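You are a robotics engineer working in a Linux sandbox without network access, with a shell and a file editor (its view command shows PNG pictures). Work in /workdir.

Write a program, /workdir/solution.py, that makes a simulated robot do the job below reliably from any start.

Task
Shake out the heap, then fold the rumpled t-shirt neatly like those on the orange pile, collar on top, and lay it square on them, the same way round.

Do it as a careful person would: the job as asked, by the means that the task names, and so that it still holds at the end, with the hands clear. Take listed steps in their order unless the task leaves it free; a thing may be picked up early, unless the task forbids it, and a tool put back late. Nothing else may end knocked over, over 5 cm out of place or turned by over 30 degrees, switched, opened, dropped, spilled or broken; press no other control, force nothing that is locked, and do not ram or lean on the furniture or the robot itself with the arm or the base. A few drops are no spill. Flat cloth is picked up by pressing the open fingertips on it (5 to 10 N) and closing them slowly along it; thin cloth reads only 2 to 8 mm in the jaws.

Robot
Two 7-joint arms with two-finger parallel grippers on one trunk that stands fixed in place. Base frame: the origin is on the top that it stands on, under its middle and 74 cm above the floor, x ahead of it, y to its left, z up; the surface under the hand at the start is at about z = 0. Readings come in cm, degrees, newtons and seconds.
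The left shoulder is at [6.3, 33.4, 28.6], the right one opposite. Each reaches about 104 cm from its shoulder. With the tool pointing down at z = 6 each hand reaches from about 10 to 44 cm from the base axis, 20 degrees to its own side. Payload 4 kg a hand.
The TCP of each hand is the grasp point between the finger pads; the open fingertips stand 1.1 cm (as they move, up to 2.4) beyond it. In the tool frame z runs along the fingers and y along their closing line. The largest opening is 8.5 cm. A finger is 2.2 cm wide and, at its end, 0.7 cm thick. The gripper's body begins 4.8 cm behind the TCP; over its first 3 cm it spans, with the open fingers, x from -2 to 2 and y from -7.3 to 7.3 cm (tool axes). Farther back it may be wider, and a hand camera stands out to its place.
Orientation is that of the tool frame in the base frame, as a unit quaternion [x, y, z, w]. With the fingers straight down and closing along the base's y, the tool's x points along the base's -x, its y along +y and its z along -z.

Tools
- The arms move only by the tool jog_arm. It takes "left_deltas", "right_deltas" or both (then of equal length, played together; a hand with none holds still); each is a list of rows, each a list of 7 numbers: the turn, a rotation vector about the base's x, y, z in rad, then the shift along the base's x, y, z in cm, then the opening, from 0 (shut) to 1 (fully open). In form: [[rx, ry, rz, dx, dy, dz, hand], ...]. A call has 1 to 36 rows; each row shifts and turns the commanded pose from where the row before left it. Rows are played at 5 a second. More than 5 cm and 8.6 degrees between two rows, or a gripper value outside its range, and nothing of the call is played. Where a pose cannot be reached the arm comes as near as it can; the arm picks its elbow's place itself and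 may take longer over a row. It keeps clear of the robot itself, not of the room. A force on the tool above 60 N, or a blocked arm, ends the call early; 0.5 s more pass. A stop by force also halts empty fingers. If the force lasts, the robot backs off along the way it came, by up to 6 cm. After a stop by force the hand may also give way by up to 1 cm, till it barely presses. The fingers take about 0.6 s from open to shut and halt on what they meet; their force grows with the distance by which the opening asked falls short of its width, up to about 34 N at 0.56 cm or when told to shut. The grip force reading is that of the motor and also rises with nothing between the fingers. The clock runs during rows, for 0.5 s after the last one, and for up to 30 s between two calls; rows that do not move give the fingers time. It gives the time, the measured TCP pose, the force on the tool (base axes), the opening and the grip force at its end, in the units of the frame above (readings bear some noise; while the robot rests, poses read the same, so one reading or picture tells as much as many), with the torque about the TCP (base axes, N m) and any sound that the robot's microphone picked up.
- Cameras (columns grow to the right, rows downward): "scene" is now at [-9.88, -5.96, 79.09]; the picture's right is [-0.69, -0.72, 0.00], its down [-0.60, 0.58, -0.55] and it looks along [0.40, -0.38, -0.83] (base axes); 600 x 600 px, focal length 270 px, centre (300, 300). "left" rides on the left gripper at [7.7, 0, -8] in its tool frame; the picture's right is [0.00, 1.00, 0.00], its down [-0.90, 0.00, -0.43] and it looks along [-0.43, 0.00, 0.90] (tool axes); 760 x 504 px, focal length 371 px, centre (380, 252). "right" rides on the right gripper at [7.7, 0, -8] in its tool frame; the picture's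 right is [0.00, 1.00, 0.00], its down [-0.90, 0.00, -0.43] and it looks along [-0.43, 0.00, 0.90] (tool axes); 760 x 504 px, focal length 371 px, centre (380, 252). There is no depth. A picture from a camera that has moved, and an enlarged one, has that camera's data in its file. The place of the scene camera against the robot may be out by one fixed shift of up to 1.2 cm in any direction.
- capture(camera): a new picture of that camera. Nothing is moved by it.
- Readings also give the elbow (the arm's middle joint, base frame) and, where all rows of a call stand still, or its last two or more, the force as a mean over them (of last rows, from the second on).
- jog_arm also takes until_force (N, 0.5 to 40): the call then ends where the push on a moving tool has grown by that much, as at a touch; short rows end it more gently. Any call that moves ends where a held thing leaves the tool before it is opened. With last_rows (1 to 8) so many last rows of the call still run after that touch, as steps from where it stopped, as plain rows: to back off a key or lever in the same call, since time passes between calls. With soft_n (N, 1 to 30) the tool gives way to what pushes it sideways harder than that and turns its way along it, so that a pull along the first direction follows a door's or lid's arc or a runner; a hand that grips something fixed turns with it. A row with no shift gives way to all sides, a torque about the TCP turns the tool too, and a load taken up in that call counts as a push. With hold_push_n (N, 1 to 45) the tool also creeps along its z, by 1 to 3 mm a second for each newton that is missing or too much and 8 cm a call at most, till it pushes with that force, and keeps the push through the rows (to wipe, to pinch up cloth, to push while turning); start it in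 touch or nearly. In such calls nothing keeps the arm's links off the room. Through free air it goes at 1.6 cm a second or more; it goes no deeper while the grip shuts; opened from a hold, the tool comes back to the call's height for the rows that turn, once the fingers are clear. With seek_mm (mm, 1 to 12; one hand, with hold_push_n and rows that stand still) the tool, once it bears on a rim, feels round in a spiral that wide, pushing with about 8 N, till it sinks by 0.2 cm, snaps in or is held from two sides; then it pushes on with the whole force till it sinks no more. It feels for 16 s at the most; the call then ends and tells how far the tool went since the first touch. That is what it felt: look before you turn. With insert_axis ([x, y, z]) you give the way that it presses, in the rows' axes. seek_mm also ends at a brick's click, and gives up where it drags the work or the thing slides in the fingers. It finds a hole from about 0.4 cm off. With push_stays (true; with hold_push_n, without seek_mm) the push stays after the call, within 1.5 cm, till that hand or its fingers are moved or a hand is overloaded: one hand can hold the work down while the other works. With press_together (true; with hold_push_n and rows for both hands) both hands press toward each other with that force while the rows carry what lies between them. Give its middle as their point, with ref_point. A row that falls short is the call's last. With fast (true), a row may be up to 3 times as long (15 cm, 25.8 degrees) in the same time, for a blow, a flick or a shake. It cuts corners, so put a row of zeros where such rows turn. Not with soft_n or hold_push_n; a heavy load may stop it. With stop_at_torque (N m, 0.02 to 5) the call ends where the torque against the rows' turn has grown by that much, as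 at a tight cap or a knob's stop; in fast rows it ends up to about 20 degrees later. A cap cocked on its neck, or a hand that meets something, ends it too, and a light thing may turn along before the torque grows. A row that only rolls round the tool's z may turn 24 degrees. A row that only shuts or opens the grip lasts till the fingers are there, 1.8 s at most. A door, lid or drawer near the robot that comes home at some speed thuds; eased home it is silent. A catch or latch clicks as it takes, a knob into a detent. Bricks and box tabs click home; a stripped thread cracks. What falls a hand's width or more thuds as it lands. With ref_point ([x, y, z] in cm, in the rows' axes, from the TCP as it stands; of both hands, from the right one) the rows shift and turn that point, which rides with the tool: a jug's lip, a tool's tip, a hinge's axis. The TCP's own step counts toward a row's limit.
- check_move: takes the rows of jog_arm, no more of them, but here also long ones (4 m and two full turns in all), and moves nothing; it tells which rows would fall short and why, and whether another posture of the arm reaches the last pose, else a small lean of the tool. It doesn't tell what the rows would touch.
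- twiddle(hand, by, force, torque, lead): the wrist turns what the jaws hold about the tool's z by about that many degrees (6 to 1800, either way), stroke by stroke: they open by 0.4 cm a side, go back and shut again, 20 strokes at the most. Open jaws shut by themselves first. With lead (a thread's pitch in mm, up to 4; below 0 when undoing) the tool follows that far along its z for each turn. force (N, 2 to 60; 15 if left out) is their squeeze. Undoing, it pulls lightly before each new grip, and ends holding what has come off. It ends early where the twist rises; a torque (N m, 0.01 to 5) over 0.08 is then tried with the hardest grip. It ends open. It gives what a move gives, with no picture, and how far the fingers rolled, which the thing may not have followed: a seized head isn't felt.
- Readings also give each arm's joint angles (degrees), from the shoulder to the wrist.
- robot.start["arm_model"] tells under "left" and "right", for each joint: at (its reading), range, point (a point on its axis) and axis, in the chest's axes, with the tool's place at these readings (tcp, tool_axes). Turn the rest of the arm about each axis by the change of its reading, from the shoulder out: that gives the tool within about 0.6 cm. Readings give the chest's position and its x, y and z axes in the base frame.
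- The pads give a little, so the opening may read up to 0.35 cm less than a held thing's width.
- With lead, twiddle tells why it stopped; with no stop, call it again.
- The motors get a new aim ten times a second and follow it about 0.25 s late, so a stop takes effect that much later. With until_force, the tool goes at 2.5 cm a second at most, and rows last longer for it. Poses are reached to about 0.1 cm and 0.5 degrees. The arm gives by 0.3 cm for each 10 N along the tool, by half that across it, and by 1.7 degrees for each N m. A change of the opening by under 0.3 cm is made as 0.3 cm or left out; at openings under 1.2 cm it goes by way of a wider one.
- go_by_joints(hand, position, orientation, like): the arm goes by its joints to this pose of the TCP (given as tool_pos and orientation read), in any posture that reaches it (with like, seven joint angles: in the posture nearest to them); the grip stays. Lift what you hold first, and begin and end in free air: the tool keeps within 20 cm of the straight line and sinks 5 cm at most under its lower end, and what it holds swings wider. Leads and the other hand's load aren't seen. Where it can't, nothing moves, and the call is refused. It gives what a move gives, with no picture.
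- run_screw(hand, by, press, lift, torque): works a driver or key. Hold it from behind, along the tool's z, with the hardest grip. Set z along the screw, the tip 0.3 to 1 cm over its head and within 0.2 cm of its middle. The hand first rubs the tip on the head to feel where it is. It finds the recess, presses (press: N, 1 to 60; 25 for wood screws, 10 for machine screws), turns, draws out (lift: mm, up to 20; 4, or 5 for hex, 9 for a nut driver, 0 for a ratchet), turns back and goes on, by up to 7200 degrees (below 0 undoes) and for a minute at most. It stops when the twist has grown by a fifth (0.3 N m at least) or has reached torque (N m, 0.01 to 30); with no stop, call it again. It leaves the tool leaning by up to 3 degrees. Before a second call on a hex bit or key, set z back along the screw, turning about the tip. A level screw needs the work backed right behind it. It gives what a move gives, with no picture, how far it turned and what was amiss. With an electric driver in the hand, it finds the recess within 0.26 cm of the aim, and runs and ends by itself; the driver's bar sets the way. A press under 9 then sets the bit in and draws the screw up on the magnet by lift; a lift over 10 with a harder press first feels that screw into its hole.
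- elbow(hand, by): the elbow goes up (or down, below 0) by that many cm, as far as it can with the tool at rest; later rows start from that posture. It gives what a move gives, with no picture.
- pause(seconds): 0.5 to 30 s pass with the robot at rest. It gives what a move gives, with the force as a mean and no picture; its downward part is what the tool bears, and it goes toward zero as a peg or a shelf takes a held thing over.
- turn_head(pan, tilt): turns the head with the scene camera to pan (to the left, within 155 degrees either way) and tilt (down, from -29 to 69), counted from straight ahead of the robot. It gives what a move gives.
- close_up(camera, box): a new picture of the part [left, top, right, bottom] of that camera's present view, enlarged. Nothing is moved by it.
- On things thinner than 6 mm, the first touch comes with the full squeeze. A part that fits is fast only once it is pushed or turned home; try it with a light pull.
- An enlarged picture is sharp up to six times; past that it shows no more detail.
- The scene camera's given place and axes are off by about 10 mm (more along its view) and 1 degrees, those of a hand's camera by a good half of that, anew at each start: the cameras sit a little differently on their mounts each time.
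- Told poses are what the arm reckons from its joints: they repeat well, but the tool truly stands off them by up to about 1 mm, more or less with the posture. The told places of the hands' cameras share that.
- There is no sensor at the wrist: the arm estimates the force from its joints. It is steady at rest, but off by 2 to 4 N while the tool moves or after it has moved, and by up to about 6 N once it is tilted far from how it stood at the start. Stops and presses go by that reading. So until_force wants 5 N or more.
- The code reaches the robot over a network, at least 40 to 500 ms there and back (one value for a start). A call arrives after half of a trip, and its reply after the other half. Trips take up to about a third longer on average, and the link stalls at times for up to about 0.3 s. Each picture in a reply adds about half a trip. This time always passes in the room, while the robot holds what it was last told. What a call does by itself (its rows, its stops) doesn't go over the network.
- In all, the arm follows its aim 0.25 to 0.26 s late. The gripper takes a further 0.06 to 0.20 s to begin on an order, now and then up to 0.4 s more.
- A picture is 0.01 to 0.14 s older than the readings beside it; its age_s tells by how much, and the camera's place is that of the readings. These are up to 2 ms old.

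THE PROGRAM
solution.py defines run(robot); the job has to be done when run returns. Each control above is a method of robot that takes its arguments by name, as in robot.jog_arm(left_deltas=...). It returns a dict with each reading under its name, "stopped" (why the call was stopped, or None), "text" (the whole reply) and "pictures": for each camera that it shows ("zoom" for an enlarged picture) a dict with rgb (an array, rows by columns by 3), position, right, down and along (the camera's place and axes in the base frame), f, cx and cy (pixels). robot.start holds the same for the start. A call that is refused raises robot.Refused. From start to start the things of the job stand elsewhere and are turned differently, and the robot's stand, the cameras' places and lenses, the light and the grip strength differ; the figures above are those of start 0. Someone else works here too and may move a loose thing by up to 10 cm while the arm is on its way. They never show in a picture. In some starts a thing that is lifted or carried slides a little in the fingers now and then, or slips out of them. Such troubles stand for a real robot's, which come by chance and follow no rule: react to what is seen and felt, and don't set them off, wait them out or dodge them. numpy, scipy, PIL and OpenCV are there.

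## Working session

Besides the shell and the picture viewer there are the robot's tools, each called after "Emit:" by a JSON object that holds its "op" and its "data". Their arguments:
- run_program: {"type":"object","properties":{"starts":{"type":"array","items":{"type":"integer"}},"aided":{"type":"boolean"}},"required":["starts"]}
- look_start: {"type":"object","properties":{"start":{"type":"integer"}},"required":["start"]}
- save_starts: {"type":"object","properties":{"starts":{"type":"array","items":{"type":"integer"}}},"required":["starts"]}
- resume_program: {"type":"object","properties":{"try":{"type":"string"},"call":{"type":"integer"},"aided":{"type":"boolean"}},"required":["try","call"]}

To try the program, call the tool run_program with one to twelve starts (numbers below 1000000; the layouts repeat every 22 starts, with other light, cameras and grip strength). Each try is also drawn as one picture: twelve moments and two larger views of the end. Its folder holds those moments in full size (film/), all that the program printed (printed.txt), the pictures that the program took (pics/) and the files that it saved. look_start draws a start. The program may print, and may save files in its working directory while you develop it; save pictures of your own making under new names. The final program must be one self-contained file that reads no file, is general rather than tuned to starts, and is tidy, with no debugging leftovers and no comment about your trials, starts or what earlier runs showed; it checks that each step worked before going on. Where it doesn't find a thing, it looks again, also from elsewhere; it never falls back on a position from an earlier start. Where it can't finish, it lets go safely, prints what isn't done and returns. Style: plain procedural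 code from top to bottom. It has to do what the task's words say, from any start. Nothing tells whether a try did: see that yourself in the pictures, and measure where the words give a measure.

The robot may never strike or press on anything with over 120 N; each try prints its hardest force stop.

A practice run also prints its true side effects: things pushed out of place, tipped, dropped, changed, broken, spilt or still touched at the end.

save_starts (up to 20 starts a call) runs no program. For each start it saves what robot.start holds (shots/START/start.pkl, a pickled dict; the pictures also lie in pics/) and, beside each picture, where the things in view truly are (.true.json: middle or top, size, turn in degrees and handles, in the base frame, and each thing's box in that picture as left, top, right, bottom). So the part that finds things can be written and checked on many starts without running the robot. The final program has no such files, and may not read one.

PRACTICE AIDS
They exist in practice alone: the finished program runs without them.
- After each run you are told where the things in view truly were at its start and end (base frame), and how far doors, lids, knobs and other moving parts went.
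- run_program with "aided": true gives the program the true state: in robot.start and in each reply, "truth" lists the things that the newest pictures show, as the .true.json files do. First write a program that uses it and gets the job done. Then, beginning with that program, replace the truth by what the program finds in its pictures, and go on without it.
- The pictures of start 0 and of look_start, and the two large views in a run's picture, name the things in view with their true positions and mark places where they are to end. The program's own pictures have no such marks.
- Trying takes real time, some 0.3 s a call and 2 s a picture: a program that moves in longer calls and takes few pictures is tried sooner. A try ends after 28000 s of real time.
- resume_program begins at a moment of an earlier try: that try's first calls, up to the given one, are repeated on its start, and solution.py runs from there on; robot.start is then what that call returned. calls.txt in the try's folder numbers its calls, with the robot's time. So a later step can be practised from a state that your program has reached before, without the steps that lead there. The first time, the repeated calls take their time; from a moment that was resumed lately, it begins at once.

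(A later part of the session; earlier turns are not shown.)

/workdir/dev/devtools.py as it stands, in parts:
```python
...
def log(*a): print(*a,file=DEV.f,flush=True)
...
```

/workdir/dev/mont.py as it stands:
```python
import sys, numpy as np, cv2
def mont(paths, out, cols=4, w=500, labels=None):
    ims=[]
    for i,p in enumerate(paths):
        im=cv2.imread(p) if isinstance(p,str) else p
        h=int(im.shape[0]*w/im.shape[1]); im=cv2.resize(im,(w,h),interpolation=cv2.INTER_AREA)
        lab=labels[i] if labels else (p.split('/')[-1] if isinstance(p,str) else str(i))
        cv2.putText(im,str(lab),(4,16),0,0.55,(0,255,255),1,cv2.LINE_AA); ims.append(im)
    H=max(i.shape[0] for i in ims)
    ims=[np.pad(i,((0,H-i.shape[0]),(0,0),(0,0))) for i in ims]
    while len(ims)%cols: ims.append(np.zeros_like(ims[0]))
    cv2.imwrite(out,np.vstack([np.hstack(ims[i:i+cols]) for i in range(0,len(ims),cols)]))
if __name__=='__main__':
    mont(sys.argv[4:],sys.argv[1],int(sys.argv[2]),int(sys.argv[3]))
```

Emit:
{"op": "run_program", "data": {"starts": [5,20,1,13,17,7,8,2,0,4,6,3], "aided": true}}

```text
start 5: the program ran to its end; ended at 183 s after 76 calls; force stops 0; side effects: club tee is still touched; picture: runs/011_start5/film.png
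truly, at the start (base frame, cm): orange club t-shirt middle [56.9, 15.3, 3.5], its own corners (two of the hem, then the upper outer ends) [[52.3, 21.9, 0.2], [58.4, 17.0, 0.1], [50.0, 8.0, 0.1], [59.0, 24.5, 0.3]], the middle of its top edge [58.3, 4.7, 0.2], 17% lying open; folded orange t-shirt middle [39.1, 48.3, 3.1], turned -134.0 degrees; folded orange t-shirt middle [40.0, 48.0, 1.0], turned -137.0 degrees
truly, at the end (base frame, cm): orange club t-shirt middle [16.8, 15.4, 1.1], its own corners (two of the hem, then the upper outer ends) [[31.2, 5.4, 0.6], [5.7, -10.8, 0.3], [33.6, 10.3, 0.2], [10.8, 36.5, 1.0]], the middle of its top edge [19.7, 34.3, 0.2], 48% lying open; folded orange t-shirt middle [39.0, 48.4, 3.1], turned -134.0 degrees; folded orange t-shirt middle [40.0, 48.0, 1.0], turned -136.0 degrees
tas = safe_rows({h: poses[:37] for h, poses in rows.items()}), {}
                    ~~~~~~~~~^^^^^^^^^^^^^^^^^^^^^^^^^^^^^^^^^^^^^^^^^^^^^^
  File "solution.py", line 527, in safe_rows
    raise Failed("an arm would come too near something")
<run_path>.Failed: an arm would come too near something

start 20: the program ran to its end; ended at 165 s after 76 calls; force stops 0; side effects: none; picture: runs/011_start20/film.png
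truly, at the start (base frame, cm): orange club t-shirt middle [63.8, 25.9, 3.5], its own corners (two of the hem, then the upper outer ends) [[56.9, 30.2, 0.2], [64.5, 28.1, 0.1], [60.5, 16.5, 0.1], [62.0, 35.2, 0.3]], the middle of its top edge [69.4, 16.9, 0.2], 17% lying open; folded orange t-shirt middle [40.3, 44.4, 3.1], turned -127.0 degrees; folded orange t-shirt middle [41.9, 44.4, 1.0], turned -130.0 degrees
truly, at the end (base frame, cm): orange club t-shirt middle [21.0, 16.3, 0.5], its own corners (two of the hem, then the upper outer ends) [[4.9, -7.2, 0.2], [25.9, 10.7, 0.1], [15.6, 45.8, 0.8], [40.6, -0.1, 1.0]], the middle of its top edge [35.5, 27.3, 0.2], 69% lying open; folded orange t-shirt middle [40.3, 44.4, 3.1], turned -127.0 degrees; folded orange t-shirt middle [41.9, 44.4, 1.0], turned -130.0 degrees
tas = safe_rows({h: poses[:37] for h, poses in rows.items()}), {}
                    ~~~~~~~~~^^^^^^^^^^^^^^^^^^^^^^^^^^^^^^^^^^^^^^^^^^^^^^
  File "solution.py", line 527, in safe_rows
    raise Failed("an arm would come too near something")
<run_path>.Failed: an arm would come too near something

start 1: the program ran to its end; ended at 166 s after 70 calls; force stops 0; side effects: club tee is still touched; picture: runs/011_start1/film.png
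truly, at the start (base frame, cm): orange club t-shirt middle [52.2, 8.1, 3.5], its own corners (two of the hem, then the upper outer ends) [[46.7, 14.0, 0.2], [53.4, 10.0, 0.1], [46.4, -0.1, 0.1], [53.0, 17.5, 0.3]], the middle of its top edge [55.1, -2.1, 0.2], 17% lying open; folded orange t-shirt middle [32.7, 38.8, 3.1], turned -131.0 degrees; folded orange t-shirt middle [34.1, 38.5, 1.0], turned -133.0 degrees
truly, at the end (base frame, cm): orange club t-shirt middle [25.0, 4.2, 0.9], its own corners (two of the hem, then the upper outer ends) [[43.5, -9.7, 0.2], [24.7, -22.0, 1.1], [25.7, 17.2, 1.2], [43.1, 17.8, 0.1]], the middle of its top edge [16.6, 20.8, 0.2], 60% lying open; folded orange t-shirt middle [34.1, 38.5, 1.0], turned -133.0 degrees; folded orange t-shirt middle [32.7, 38.8, 3.1], turned -131.0 degrees
(paths)
                                                                                                                     ~~~~~~~~~~~^^^^^^^
  File "solution.py", line 926, in check_holds
    raise Failed("the shirt slipped from the fingers")
<run_path>.Failed: the shirt slipped from the fingers

start 13: the program ran to its end; ended at 144 s after 55 calls; force stops 0; side effects: club tee is still touched; picture: runs/011_start13/film.png
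truly, at the start (base frame, cm): orange club t-shirt middle [65.5, 22.8, 3.5], its own corners (two of the hem, then the upper outer ends) [[62.1, 30.2, 0.2], [67.3, 24.3, 0.1], [57.4, 16.8, 0.1], [69.1, 31.5, 0.3]], the middle of its top edge [65.1, 12.2, 0.2], 17% lying open; folded orange t-shirt middle [42.2, 43.3, 3.1], turned -122.0 degrees; folded orange t-shirt middle [43.9, 43.5, 1.0], turned -125.0 degrees
truly, at the end (base frame, cm): orange club t-shirt middle [37.6, 50.7, 23.0], its own corners (two of the hem, then the upper outer ends) [[41.0, 52.4, 22.8], [39.7, 49.1, 53.1], [35.9, 42.2, 15.2], [40.0, 64.3, 1.7]], the middle of its top edge [39.1, 50.5, 6.3], 13% lying open
):
                        ~~~~~~^^^^^^^^^^^^^^^^^^^^^^
  File "solution.py", line 960, in follow
    check_holds(paths)
    ~~~~~~~~~~~^^^^^^^
  File "solution.py", line 926, in check_holds
    raise Failed("the shirt slipped from the fingers")
<run_path>.Failed: the shirt slipped from the fingers

start 17: the program ran to its end; ended at 177 s after 91 calls; force stops 0; side effects: club tee is still touched; picture: runs/011_start17/film.png
truly, at the start (base frame, cm): orange club t-shirt middle [53.7, 12.6, 3.5], its own corners (two of the hem, then the upper outer ends) [[47.5, 17.8, 0.2], [54.7, 14.6, 0.1], [48.9, 3.7, 0.1], [53.3, 22.0, 0.3]], the middle of its top edge [57.7, 2.8, 0.2], 17% lying open; folded orange t-shirt middle [31.6, 39.7, 3.1], turned -138.0 degrees; folded orange t-shirt middle [32.3, 39.1, 1.0], turned -141.0 degrees
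truly, at the end (base frame, cm): orange club t-shirt middle [28.1, 25.8, 2.8], its own corners (two of the hem, then the upper outer ends) [[4.5, 9.8, 0.2], [17.9, 24.2, 0.2], [43.5, 36.0, 8.0], [21.7, 24.4, 0.1]], the middle of its top edge [42.7, 31.7, 1.8], 29% lying open; folded orange t-shirt middle [32.7, 39.4, 1.0], turned -140.0 degrees; folded orange t-shirt middle [33.3, 41.3, 3.1], turned -133.0 degrees

start 7: the program ran to its end; ended at 140 s after 58 calls; force stops 0; side effects: club tee is still touched; picture: runs/011_start7/film.png
truly, at the start (base frame, cm): orange club t-shirt middle [62.7, 23.1, 3.5], its own corners (two of the hem, then the upper outer ends) [[57.7, 29.5, 0.2], [64.1, 25.0, 0.1], [56.3, 15.4, 0.1], [64.2, 32.5, 0.3]], the middle of its top edge [64.8, 12.7, 0.2], 18% lying open; folded orange t-shirt middle [38.9, 46.0, 3.1], turned -119.0 degrees; folded orange t-shirt middle [40.6, 46.3, 1.0], turned -121.0 degrees
truly, at the end (base frame, cm): orange club t-shirt middle [25.9, 24.9, 35.5], its own corners (two of the hem, then the upper outer ends) [[45.5, 37.5, 22.1], [44.6, 38.9, 53.9], [6.5, 12.0, 52.0], [23.4, 24.3, 8.9]], the middle of its top edge [14.5, 13.5, 28.2], 13% lying open
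tas = safe_rows({h: poses[:37] for h, poses in rows.items()}), {}
                    ~~~~~~~~~^^^^^^^^^^^^^^^^^^^^^^^^^^^^^^^^^^^^^^^^^^^^^^
  File "solution.py", line 527, in safe_rows
    raise Failed("an arm would come too near something")
<run_path>.Failed: an arm would come too near something

start 8: the program ran to its end; ended at 235 s after 98 calls; force stops 0; side effects: club tee is still touched; picture: runs/011_start8/film.png
truly, at the start (base frame, cm): orange club t-shirt middle [32.1, -58.3, 3.5], its own corners (two of the hem, then the upper outer ends) [[37.8, -52.6, 0.2], [34.1, -59.4, 0.1], [23.7, -52.8, 0.1], [41.5, -58.7, 0.3]], the middle of its top edge [22.0, -61.5, 0.2], 17% lying open; folded orange t-shirt middle [54.9, -25.0, 3.1], turned 114.0 degrees; folded orange t-shirt middle [54.3, -25.8, 1.0], turned 111.0 degrees
truly, at the end (base frame, cm): orange club t-shirt middle [40.7, -38.5, 36.8], its own corners (two of the hem, then the upper outer ends) [[40.8, -46.8, 29.2], [43.9, -37.6, 46.8], [35.6, -51.7, 24.2], [45.2, -39.8, 49.7]], the middle of its top edge [46.9, -38.1, 30.1], 12% lying open
):
                        ~~~~~~^^^^^^^^^^^^^^^^^^^^^^
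  File "solution.py", line 960, in follow
    check_holds(paths)
    ~~~~~~~~~~~^^^^^^^
  File "solution.py", line 926, in check_holds
    raise Failed("the shirt slipped from the fingers")
<run_path>.Failed: the shirt slipped from the fingers

start 2: the program ran to its end; ended at 223 s after 96 calls; force stops 0; side effects: club tee is still touched; picture: runs/011_start2/film.png
truly, at the start (base frame, cm): orange club t-shirt middle [57.6, 15.0, 3.5], its own corners (two of the hem, then the upper outer ends) [[51.5, 20.2, 0.2], [58.6, 17.1, 0.1], [52.9, 6.1, 0.1], [57.2, 24.4, 0.3]], the middle of its top edge [61.8, 5.2, 0.2], 17% lying open; folded orange t-shirt middle [37.1, 38.1, 3.1], turned -140.0 degrees; folded orange t-shirt middle [37.7, 37.3, 1.0], turned -142.0 degrees
truly, at the end (base frame, cm): orange club t-shirt middle [47.9, 5.4, 0.6], its own corners (two of the hem, then the upper outer ends) [[49.8, 33.1, 2.7], [23.2, 12.3, 0.7], [34.4, -16.1, 0.7], [72.3, 14.3, 0.4]], the middle of its top edge [46.8, 4.8, 0.7], 67% lying open; folded orange t-shirt middle [37.1, 38.1, 3.1], turned -140.0 degrees; folded orange t-shirt middle [37.6, 37.4, 1.0], turned -142.0 degrees

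start 0: the program ran to its end; ended at 201 s after 86 calls; force stops 0; side effects: none; picture: runs/011_start0/film.png
truly, at the start (base frame, cm): orange club t-shirt middle [36.0, -47.5, 3.5], its own corners (two of the hem, then the upper outer ends) [[42.5, -42.9, 0.2], [37.7, -49.0, 0.1], [28.6, -40.8, 0.1], [45.2, -49.5, 0.3]], the middle of its top edge [25.5, -49.1, 0.2], 17% lying open; folded orange t-shirt middle [49.7, -25.7, 3.1], turned 142.0 degrees; folded orange t-shirt middle [49.5, -27.3, 1.0], turned 139.0 degrees
truly, at the end (base frame, cm): orange club t-shirt middle [47.8, -27.7, 6.2], its own corners (two of the hem, then the upper outer ends) [[52.3, -35.9, 4.9], [42.9, -27.8, 5.4], [39.0, -32.5, 4.0], [47.8, -41.6, 2.3]], the middle of its top edge [40.2, -35.2, 3.9], 22% lying open; folded orange t-shirt middle [49.7, -25.7, 3.1], turned 142.0 degrees; folded orange t-shirt middle [49.5, -27.3, 1.0], turned 139.0 degrees

start 4: the program ran to its end; ended at 234 s after 96 calls; force stops 0; side effects: club tee is still touched; picture: runs/011_start4/film.png
truly, at the start (base frame, cm): orange club t-shirt middle [31.5, 46.7, 3.5], its own corners (two of the hem, then the upper outer ends) [[23.7, 44.7, 0.2], [30.4, 48.7, 0.1], [36.0, 37.7, 0.1], [23.6, 51.8, 0.3]], the middle of its top edge [41.9, 44.4, 0.2], 17% lying open
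truly, at the end (base frame, cm): orange club t-shirt middle [15.5, 22.0, 1.3], its own corners (two of the hem, then the upper outer ends) [[26.6, 17.7, 0.2], [9.5, 40.2, 0.2], [27.8, 38.9, 0.5], [6.5, -0.9, 0.1]], the middle of its top edge [26.1, 13.4, 0.2], 43% lying open; folded orange t-shirt middle [0.4, 55.6, 1.0], turned -116.0 degrees; folded orange t-shirt middle [-1.2, 55.9, 3.1], turned -116.0 degrees

start 6: the program ran to its end; ended at 193 s after 86 calls; force stops 0; side effects: club tee is still touched; picture: runs/011_start6/film.png
truly, at the start (base frame, cm): orange club t-shirt middle [54.9, 16.0, 3.5], its own corners (two of the hem, then the upper outer ends) [[51.4, 23.2, 0.2], [56.7, 17.5, 0.1], [47.1, 9.8, 0.1], [58.4, 24.8, 0.3]], the middle of its top edge [54.8, 5.4, 0.2], 17% lying open; folded orange t-shirt middle [38.2, 43.5, 3.1], turned -159.0 degrees; folded orange t-shirt middle [39.2, 43.1, 1.0], turned -162.0 degrees
truly, at the end (base frame, cm): orange club t-shirt middle [30.9, 9.5, 2.0], its own corners (two of the hem, then the upper outer ends) [[13.1, -11.9, 6.1], [4.7, 12.5, 0.2], [31.7, 27.5, 0.1], [54.4, -0.8, 6.2]], the middle of its top edge [44.7, 20.9, 0.2], 71% lying open
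tas = safe_rows({h: poses[:37] for h, poses in rows.items()}), {}
                    ~~~~~~~~~^^^^^^^^^^^^^^^^^^^^^^^^^^^^^^^^^^^^^^^^^^^^^^
  File "solution.py", line 527, in safe_rows
    raise Failed("an arm would come too near something")
<run_path>.Failed: an arm would come too near something

start 3: the program ran to its end; ended at 134 s after 57 calls; force stops 0; side effects: club tee is still touched; picture: runs/011_start3/film.png
truly, at the start (base frame, cm): orange club t-shirt middle [53.3, 9.1, 3.5], its own corners (two of the hem, then the upper outer ends) [[49.1, 16.0, 0.2], [54.9, 10.8, 0.1], [46.2, 2.1, 0.1], [55.8, 18.2, 0.3]], the middle of its top edge [54.3, -1.4, 0.2], 17% lying open; folded orange t-shirt middle [34.2, 40.8, 3.1], turned -130.0 degrees; folded orange t-shirt middle [35.7, 40.5, 1.0], turned -132.0 degrees
truly, at the end (base frame, cm): orange club t-shirt middle [44.8, 32.0, 22.4], its own corners (two of the hem, then the upper outer ends) [[52.3, 36.1, 22.2], [46.3, 35.0, 53.7], [38.8, 38.6, 15.6], [52.6, 26.6, 0.1]], the middle of its top edge [45.6, 31.0, 4.2], 13% lying open
tas = safe_rows({h: poses[:37] for h, poses in rows.items()}), {}
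                    ~~~~~~~~~^^^^^^^^^^^^^^^^^^^^^^^^^^^^^^^^^^^^^^^^^^^^^^
  File "solution.py", line 527, in safe_rows
    raise Failed("an arm would come too near something")
<run_path>.Failed: an arm would come too near something
```

```bash
cd /workdir && cat > dev/sum.py <<'EOF'
import sys,re,glob
run=sys.argv[1]
for d in ([f'/workdir/runs/{run}_start{s}' for s in sys.argv[2:]] or sorted(glob.glob(f'/workdir/runs/{run}_start*'))):
    out=[]; n=0
    for l in open(d+'/log.txt'):
        l=l.rstrip(); m=re.match(r'\[(\d+) (\w+)',l)
        if m:
            n=m.group(1)
            if 'left the tool' in l: out.append(f'{n}:SLIP')
            elif re.search(r'stopped|out of reach|blocked',l) and 'as much as was asked' not in l: out.append(f'{n}:'+re.search(r'(stopped|out of reach|blocked).{0,70}',l).group(0))
            w=re.search(r'wall=\d+/(\d+)',l); wall=w.group(1) if w else wall
        elif l.startswith('PINCH'): out.append(f'{n}:P'+l[9:].replace(' ',''))
        elif l.startswith(('   reset','   raise','   refused')): out.append(f'{n}:'+l.split()[0]+l.split()[1][0])
        elif l.startswith('  File'): out.append(l.split()[-1])
        elif l.startswith('stretch'): out.append(f'{n}:span {float(l.split()[1]):.1f}')
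        elif l.startswith(('pair',)): out.append(re.sub(r'(\.\d)\d+',r'\1',l).replace('True','T').replace('False','F'))
        elif l.startswith(('FAILED','true','boxed','drape','transfer','second','half','!')): out.append(f'{n}:'+re.sub(r'(\.\d)\d+',r'\1',re.sub(' +',' ',l)))
    print(d.split('start')[-1],f'({wall}s)',' | '.join(out))
EOF
python3 dev/sum.py 011; python3 dev/mont.py /tmp/m.png 6 300 $(ls runs/011_*/dbg_*spread.png) ; ls runs/011_*/dbg_*spread.png | sed 's/runs.011_start//; s/.dbg_/:/; s/_spread.png//' | tr '\n' ' '
```

```text
0 (2011s) 25:P[0.36] | 36:P[0.24] | 40:span 64.2 | pair 0 3 F T 35.3 | pair 1 2 T T 35.8 | 47:resetr | 50:P[0.28,0.44] | 53:span 44.6 | 59:drape 25 13 [ 32. -20.1 20. ] | 62:P[0.32,0.72] | 71:boxed [ 32.6 -21.6 16.2] [22.4 45.4] 0.8 | 71:transfer2 282 | 71:transfer 3 ['right'] 123.2 | 71:resetl | 75:P[0.4]
1 (1738s) 27:P[0.56] | 38:P[0.6] | 40:span 46.2 | 44:raisel | 45:out of reach, approached as far as the arm can: row 1'] | pair 0 3 F F 35.3 | pair 1 2 T T 38.9 | 50:resetl | 52:resetr | 55:P[0.43,0.48] | 58:span 43.9 | 64:true frame [ 26.8 -19.3 15.6] planned [ 28.4 -18. 10. ] off [-1.8 -1. ] | 64:second 8 ['left', 'right'] | 67:PSED['left','right'] | g | run | fold_rest | stroke | pinch | check_holds
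13 (1382s) 27:P[0.53] | 38:P[0.25] | 40:span 46.7 | pair 0 3 T F 37.9 | pair 1 2 T T 37.7 | 49:resetl | 52:P[0.45,0.39] | 55:SLIP | g | run | run_z | hang | stretch | follow | check_holds
17 (1870s) 27:P[0.4] | 38:P[0.36] | 41:SLIP | 41:FAILED the shirt slipped from the fingers | pair 0 3 F T 22.1 | pair 1 2 F F 29.2 | 49:P[0.36] | 56:FAILED the shirt was not seen | pair 0 3 F F 13.7 | pair 1 2 F T 15.8 | 62:P[0.53] | 72:P[0.36] | 75:span 56.2 | 77:raiser | 78:out of reach, approached as far as the arm can: row 1'] | 79:raiser | 80:out of reach, approached as far as the arm can: row 1'] | 81:raiser | 82:out of reach, approached as far as the arm can: row 1'] | 83:raiser | 84:out of reach, approached as far as the arm can: row 1'] | 84:FAILED an arm would come too near something | pair 0 3 T F 22.6 | pair 1 2 F F 30.5 | 91:P[0.36]
2 (2148s) 12:resetl | 28:P[0.35] | 39:P[0.35] | 42:span 55.3 | pair 0 3 T F 29.6 | pair 1 2 T T 31.6 | 53:P[0.32] | 62:P[0.35] | 65:span 60.5 | pair 0 3 T T 32.1 | pair 1 2 F T 34.5 | 74:P[0.32] | 80:resetr | 84:P[0.32] | 87:span 55.5 | pair 0 3 T T 29.3 | pair 1 2 T T 30.9 | 96:P[0.35]
20 (1690s) 10:resetl | 28:P[0.4] | 39:P[0.35] | 41:span 46.5 | pair 0 3 F T 37.9 | pair 1 2 F T 39.0 | 53:P[0.33] | 63:P[0.25] | 66:span 56.5 | pair 0 3 T T 36.3 | pair 1 2 F F 36.5 | 73:raiser | 74:out of reach, approached as far as the arm can: row 1'] | 75:raiser | 76:out of reach, approached as far as the arm can: row 1'] | g | run | run_z | pinch | pinch | play | safe_rows
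3 (1350s) 27:P[0.47] | 38:P[0.4] | 40:span 48.8 | pair 0 3 T F 34.4 | pair 1 2 T T 37.2 | 48:resetl | 52:P[0.32,0.36] | 56:SLIP | 56:span 46.4 | 56:raiser | 57:out of reach, approached as far as the arm can: row 1'] | g | run | run_z | shake_and_lay | follow | play | safe_rows
4 (2517s) 5:resetr | 17:resetl | 29:P[0.48] | 39:P[0.44] | 40:resetl | 41:resetr | 43:span 49.6 | pair 0 3 T T 29.4 | pair 1 2 T F 22.1 | 54:P[0.44] | 55:resetr | 61:resetl | 65:P[0.41] | 67:span 50.4 | pair 0 3 T T 29.1 | pair 1 2 F T 36.6 | 76:P[0.61] | 85:P[0.41] | 87:span 45.4 | pair 0 3 T F 27.3 | pair 1 2 F T 20.9 | 96:P[0.24]
5 (2057s) 16:resetl | 28:P[0.43] | 39:P[0.24] | 43:SLIP | 43:span 60.8 | 44:FAILED the shirt slipped from the fingers | pair 0 3 F T 21.0 | pair 1 2 T F 10.1 | 52:P[0.43] | 62:P[0.36] | 65:span 56.4 | pair 0 3 T F 37.1 | pair 1 2 T T 34.9 | 72:resetr | 73:raiser | 74:out of reach, approached as far as the arm can: row 1'] | 75:raiser | 76:out of reach, approached as far as the arm can: row 1'] | g | run | run_z | pinch | pinch | play | safe_rows
6 (2023s) 27:P[0.4] | 38:P[0.36] | 40:span 47.0 | pair 0 3 F F 35.2 | pair 1 2 F T 37.7 | 52:P[0.4] | 61:P[0.29] | 65:span 60.7 | pair 0 3 T T 35.5 | pair 1 2 F T 33.4 | 74:P[0.36,0.4] | 78:span 44.6 | 81:raiser | 82:out of reach, approached as far as the arm can: row 1'] | 83:raiser | 84:out of reach, approached as far as the arm can: row 1'] | 85:raiser | 86:out of reach, approached as far as the arm can: row 1'] | g | run | run_z | shake_and_lay | follow | play | safe_rows
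7 (1373s) 10:resetl | 29:P[0.28] | 40:P[0.48] | 42:span 45.2 | pair 0 3 T F 23.0 | pair 1 2 T T 37.6 | 53:P[0.28,0.4] | 57:span 46.8 | 57:raiser | 58:out of reach, approached as far as the arm can: row 1'] | g | run | run_z | shake_and_lay | follow | play | safe_rows
8 (2401s) 25:P[0.33] | 29:out of reach, approached as far as the arm can: row 11 (row 11: the arm would meet | 36:P[0.53] | 39:span 54.7 | pair 0 3 T T 31.3 | pair 1 2 T T 30.0 | 48:P[0.24] | 57:P[0.35] | 61:span 63.8 | pair 0 3 T T 31.4 | pair 1 2 F T 30.8 | 71:P[0.77] | 73:resetl | 74:resetr | 83:P[0.29] | 86:span 57.0 | pair 0 3 T T 31.8 | pair 1 2 T T 37.9 | 95:P[0.68,0.44] | 98:SLIP | g | run | run_z | hang | stretch | follow | check_holds
0:046 1:050 13:048 17:046 17:059 17:087 2:050 2:071 2:093 20:049 20:072 3:048 4:051 4:073 4:093 5:049 5:071 6:048 6:071 7:050 8:045 8:067 8:092 
```

View /tmp/m.png

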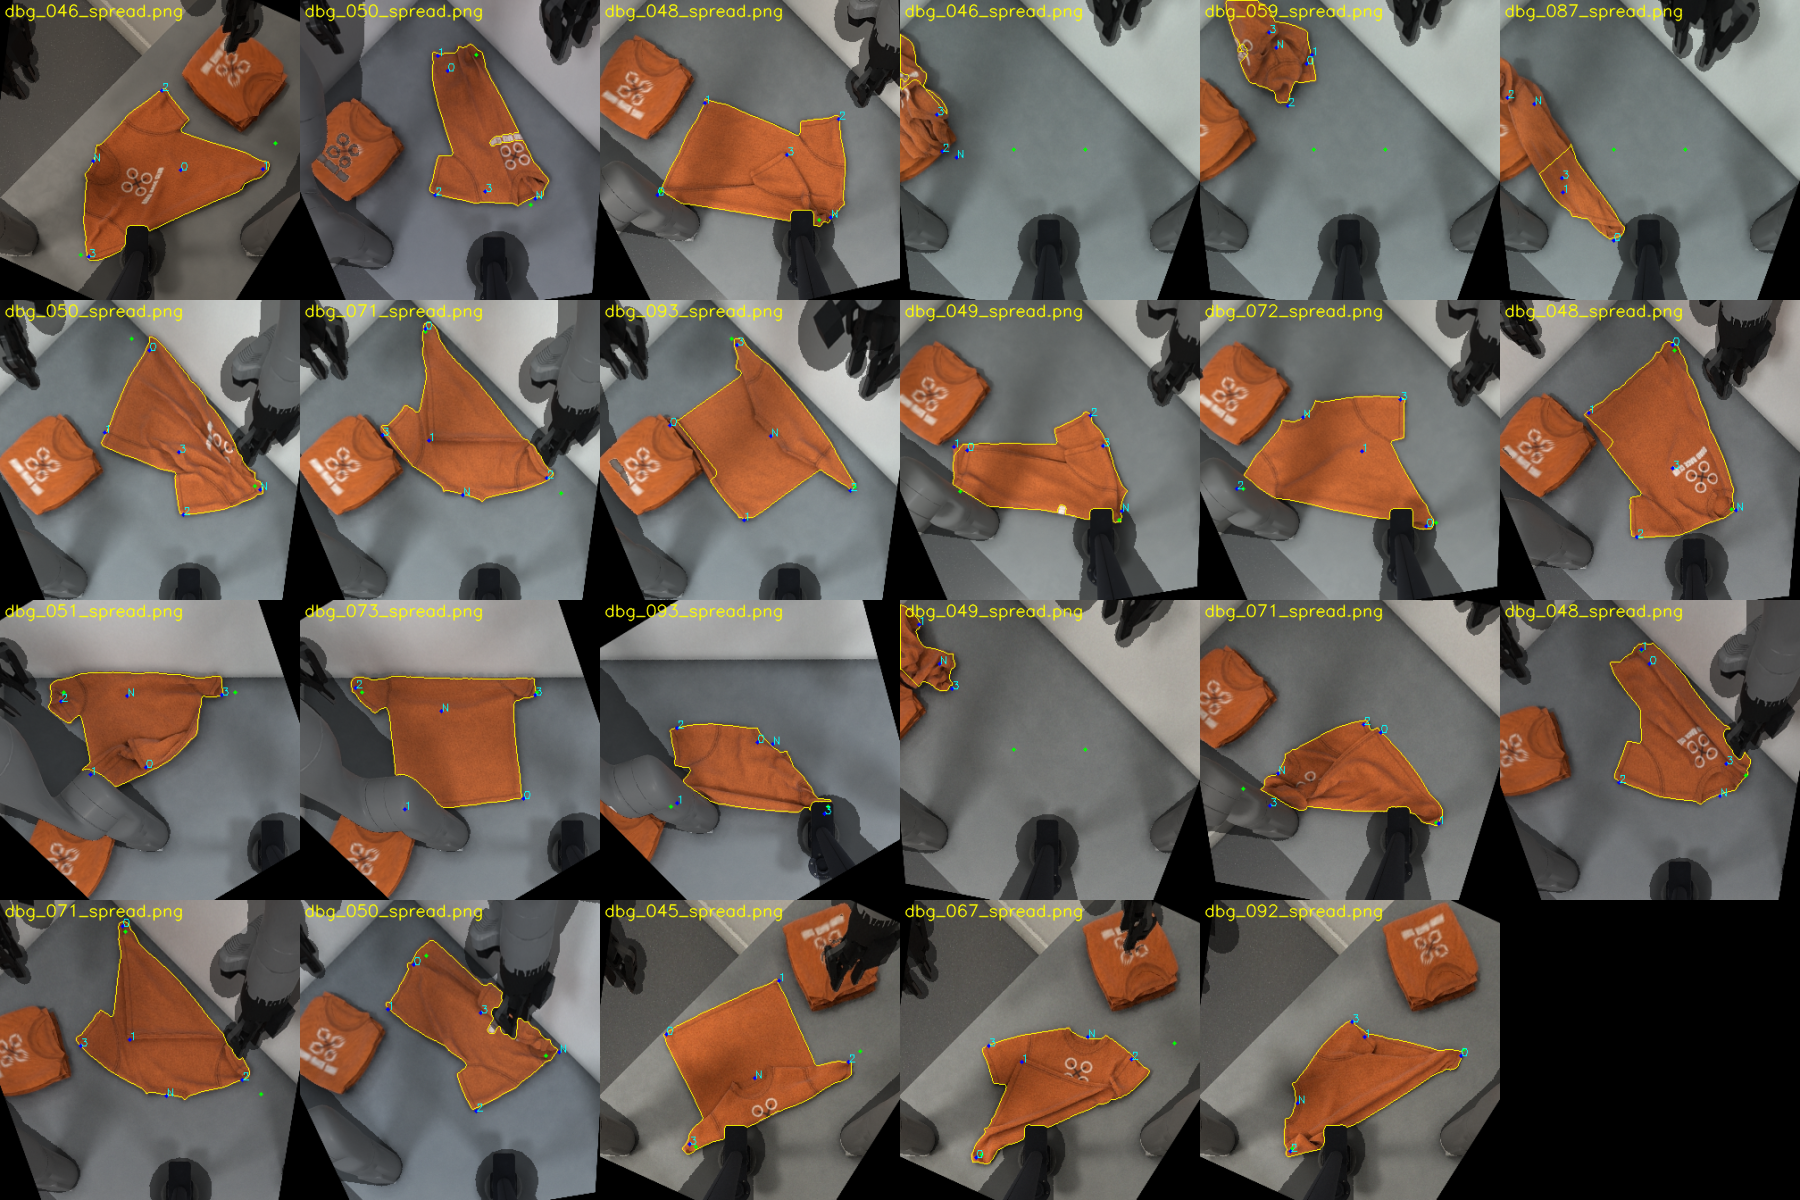

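```bash
cd /workdir; ls; ls runs | tail -30; wc -l src/*.py dev/*.py; ls runs/011_start0 runs/011_start1
```

```text
__pycache__
dev
pics
runs
shots
solution.py
src
start0
view
008_start20
008_start3
008_start4
008_start6
008_start7
008_start8
009_start0
009_start1
009_start11
009_start13
009_start20
009_start4
009_start6
009_start7
010_start0
010_start13
010_start20
010_start4
011_start0
011_start1
011_start13
011_start17
011_start2
011_start20
011_start3
011_start4
011_start5
011_start6
011_start7
011_start8
    61 src/10_basics.py
   115 src/20_camera.py
   253 src/30_arms.py
   181 src/40_moves.py
   117 src/50_looking.py
   187 src/60_table.py
    61 src/70_grips.py
    17 src/75_shirt.py
   140 src/80_opening.py
    71 src/85_folding.py
    58 dev/devtools.py
     4 dev/e1.py
    26 dev/e2.py
    19 dev/e3.py
   120 dev/e4.py
    48 dev/fakebot.py
    14 dev/kin.py
     9 dev/layouts.py
    53 dev/lib0.py
    81 dev/lib1.py
    14 dev/mont.py
     6 dev/offline.py
    18 dev/sum.py
    10 dev/t_base.py
    16 dev/t_cal.py
     9 dev/t_corner.py
    43 dev/t_dry.py
    10 dev/t_el.py
    24 dev/t_fit.py
    39 dev/t_ik.py
    31 dev/t_map.py
    13 dev/t_pile.py
    12 dev/t_place.py
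    16 dev/t_plan.py
     5 dev/t_post.py
    11 dev/t_reach.py
    34 dev/t_room.py
     8 dev/t_sv.py
    18 dev/t_tpl.py
    22 dev/util.py
  1994 total
runs/011_start0:
calls.pkl
calls.txt
dbg_012_pile.png
dbg_014_pilescene.png
dbg_022_tip.png
dbg_033_tip.png
dbg_042_hang.png
dbg_046_spread.png
dbg_055_hang.png
dbg_059_z.png
dbg_065_drapehang.png
dbg_067_drapemid.png
dbg_071_strip.png
dbg_077_lifted.png
dbg_079_over.png
dbg_081_down.png
dbg_084_end.png
dbg_086_endclose.png
film
film.png
log.txt
pics
printed.txt
solution.py
state_46.pkl
state_59.pkl
state_71.pkl
view_012_pile.pkl
view_014_pilescene.pkl
view_022_tip.pkl
view_033_tip.pkl
view_046_spread.pkl
view_059_z.pkl
view_071_strip.pkl
view_084_end.pkl
view_086_endclose.pkl

runs/011_start1:
calls.pkl
calls.txt
dbg_012_pile.png
dbg_016_pilescene.png
dbg_024_tip.png
dbg_035_tip.png
dbg_042_hang.png
dbg_050_spread.png
dbg_060_hang.png
dbg_064_z.png
dbg_068_missed.png
film
film.png
log.txt
pics
printed.txt
solution.py
state_50.pkl
state_64.pkl
view_012_pile.pkl
view_016_pilescene.pkl
view_024_tip.pkl
view_035_tip.pkl
view_050_spread.pkl
view_064_z.pkl
```

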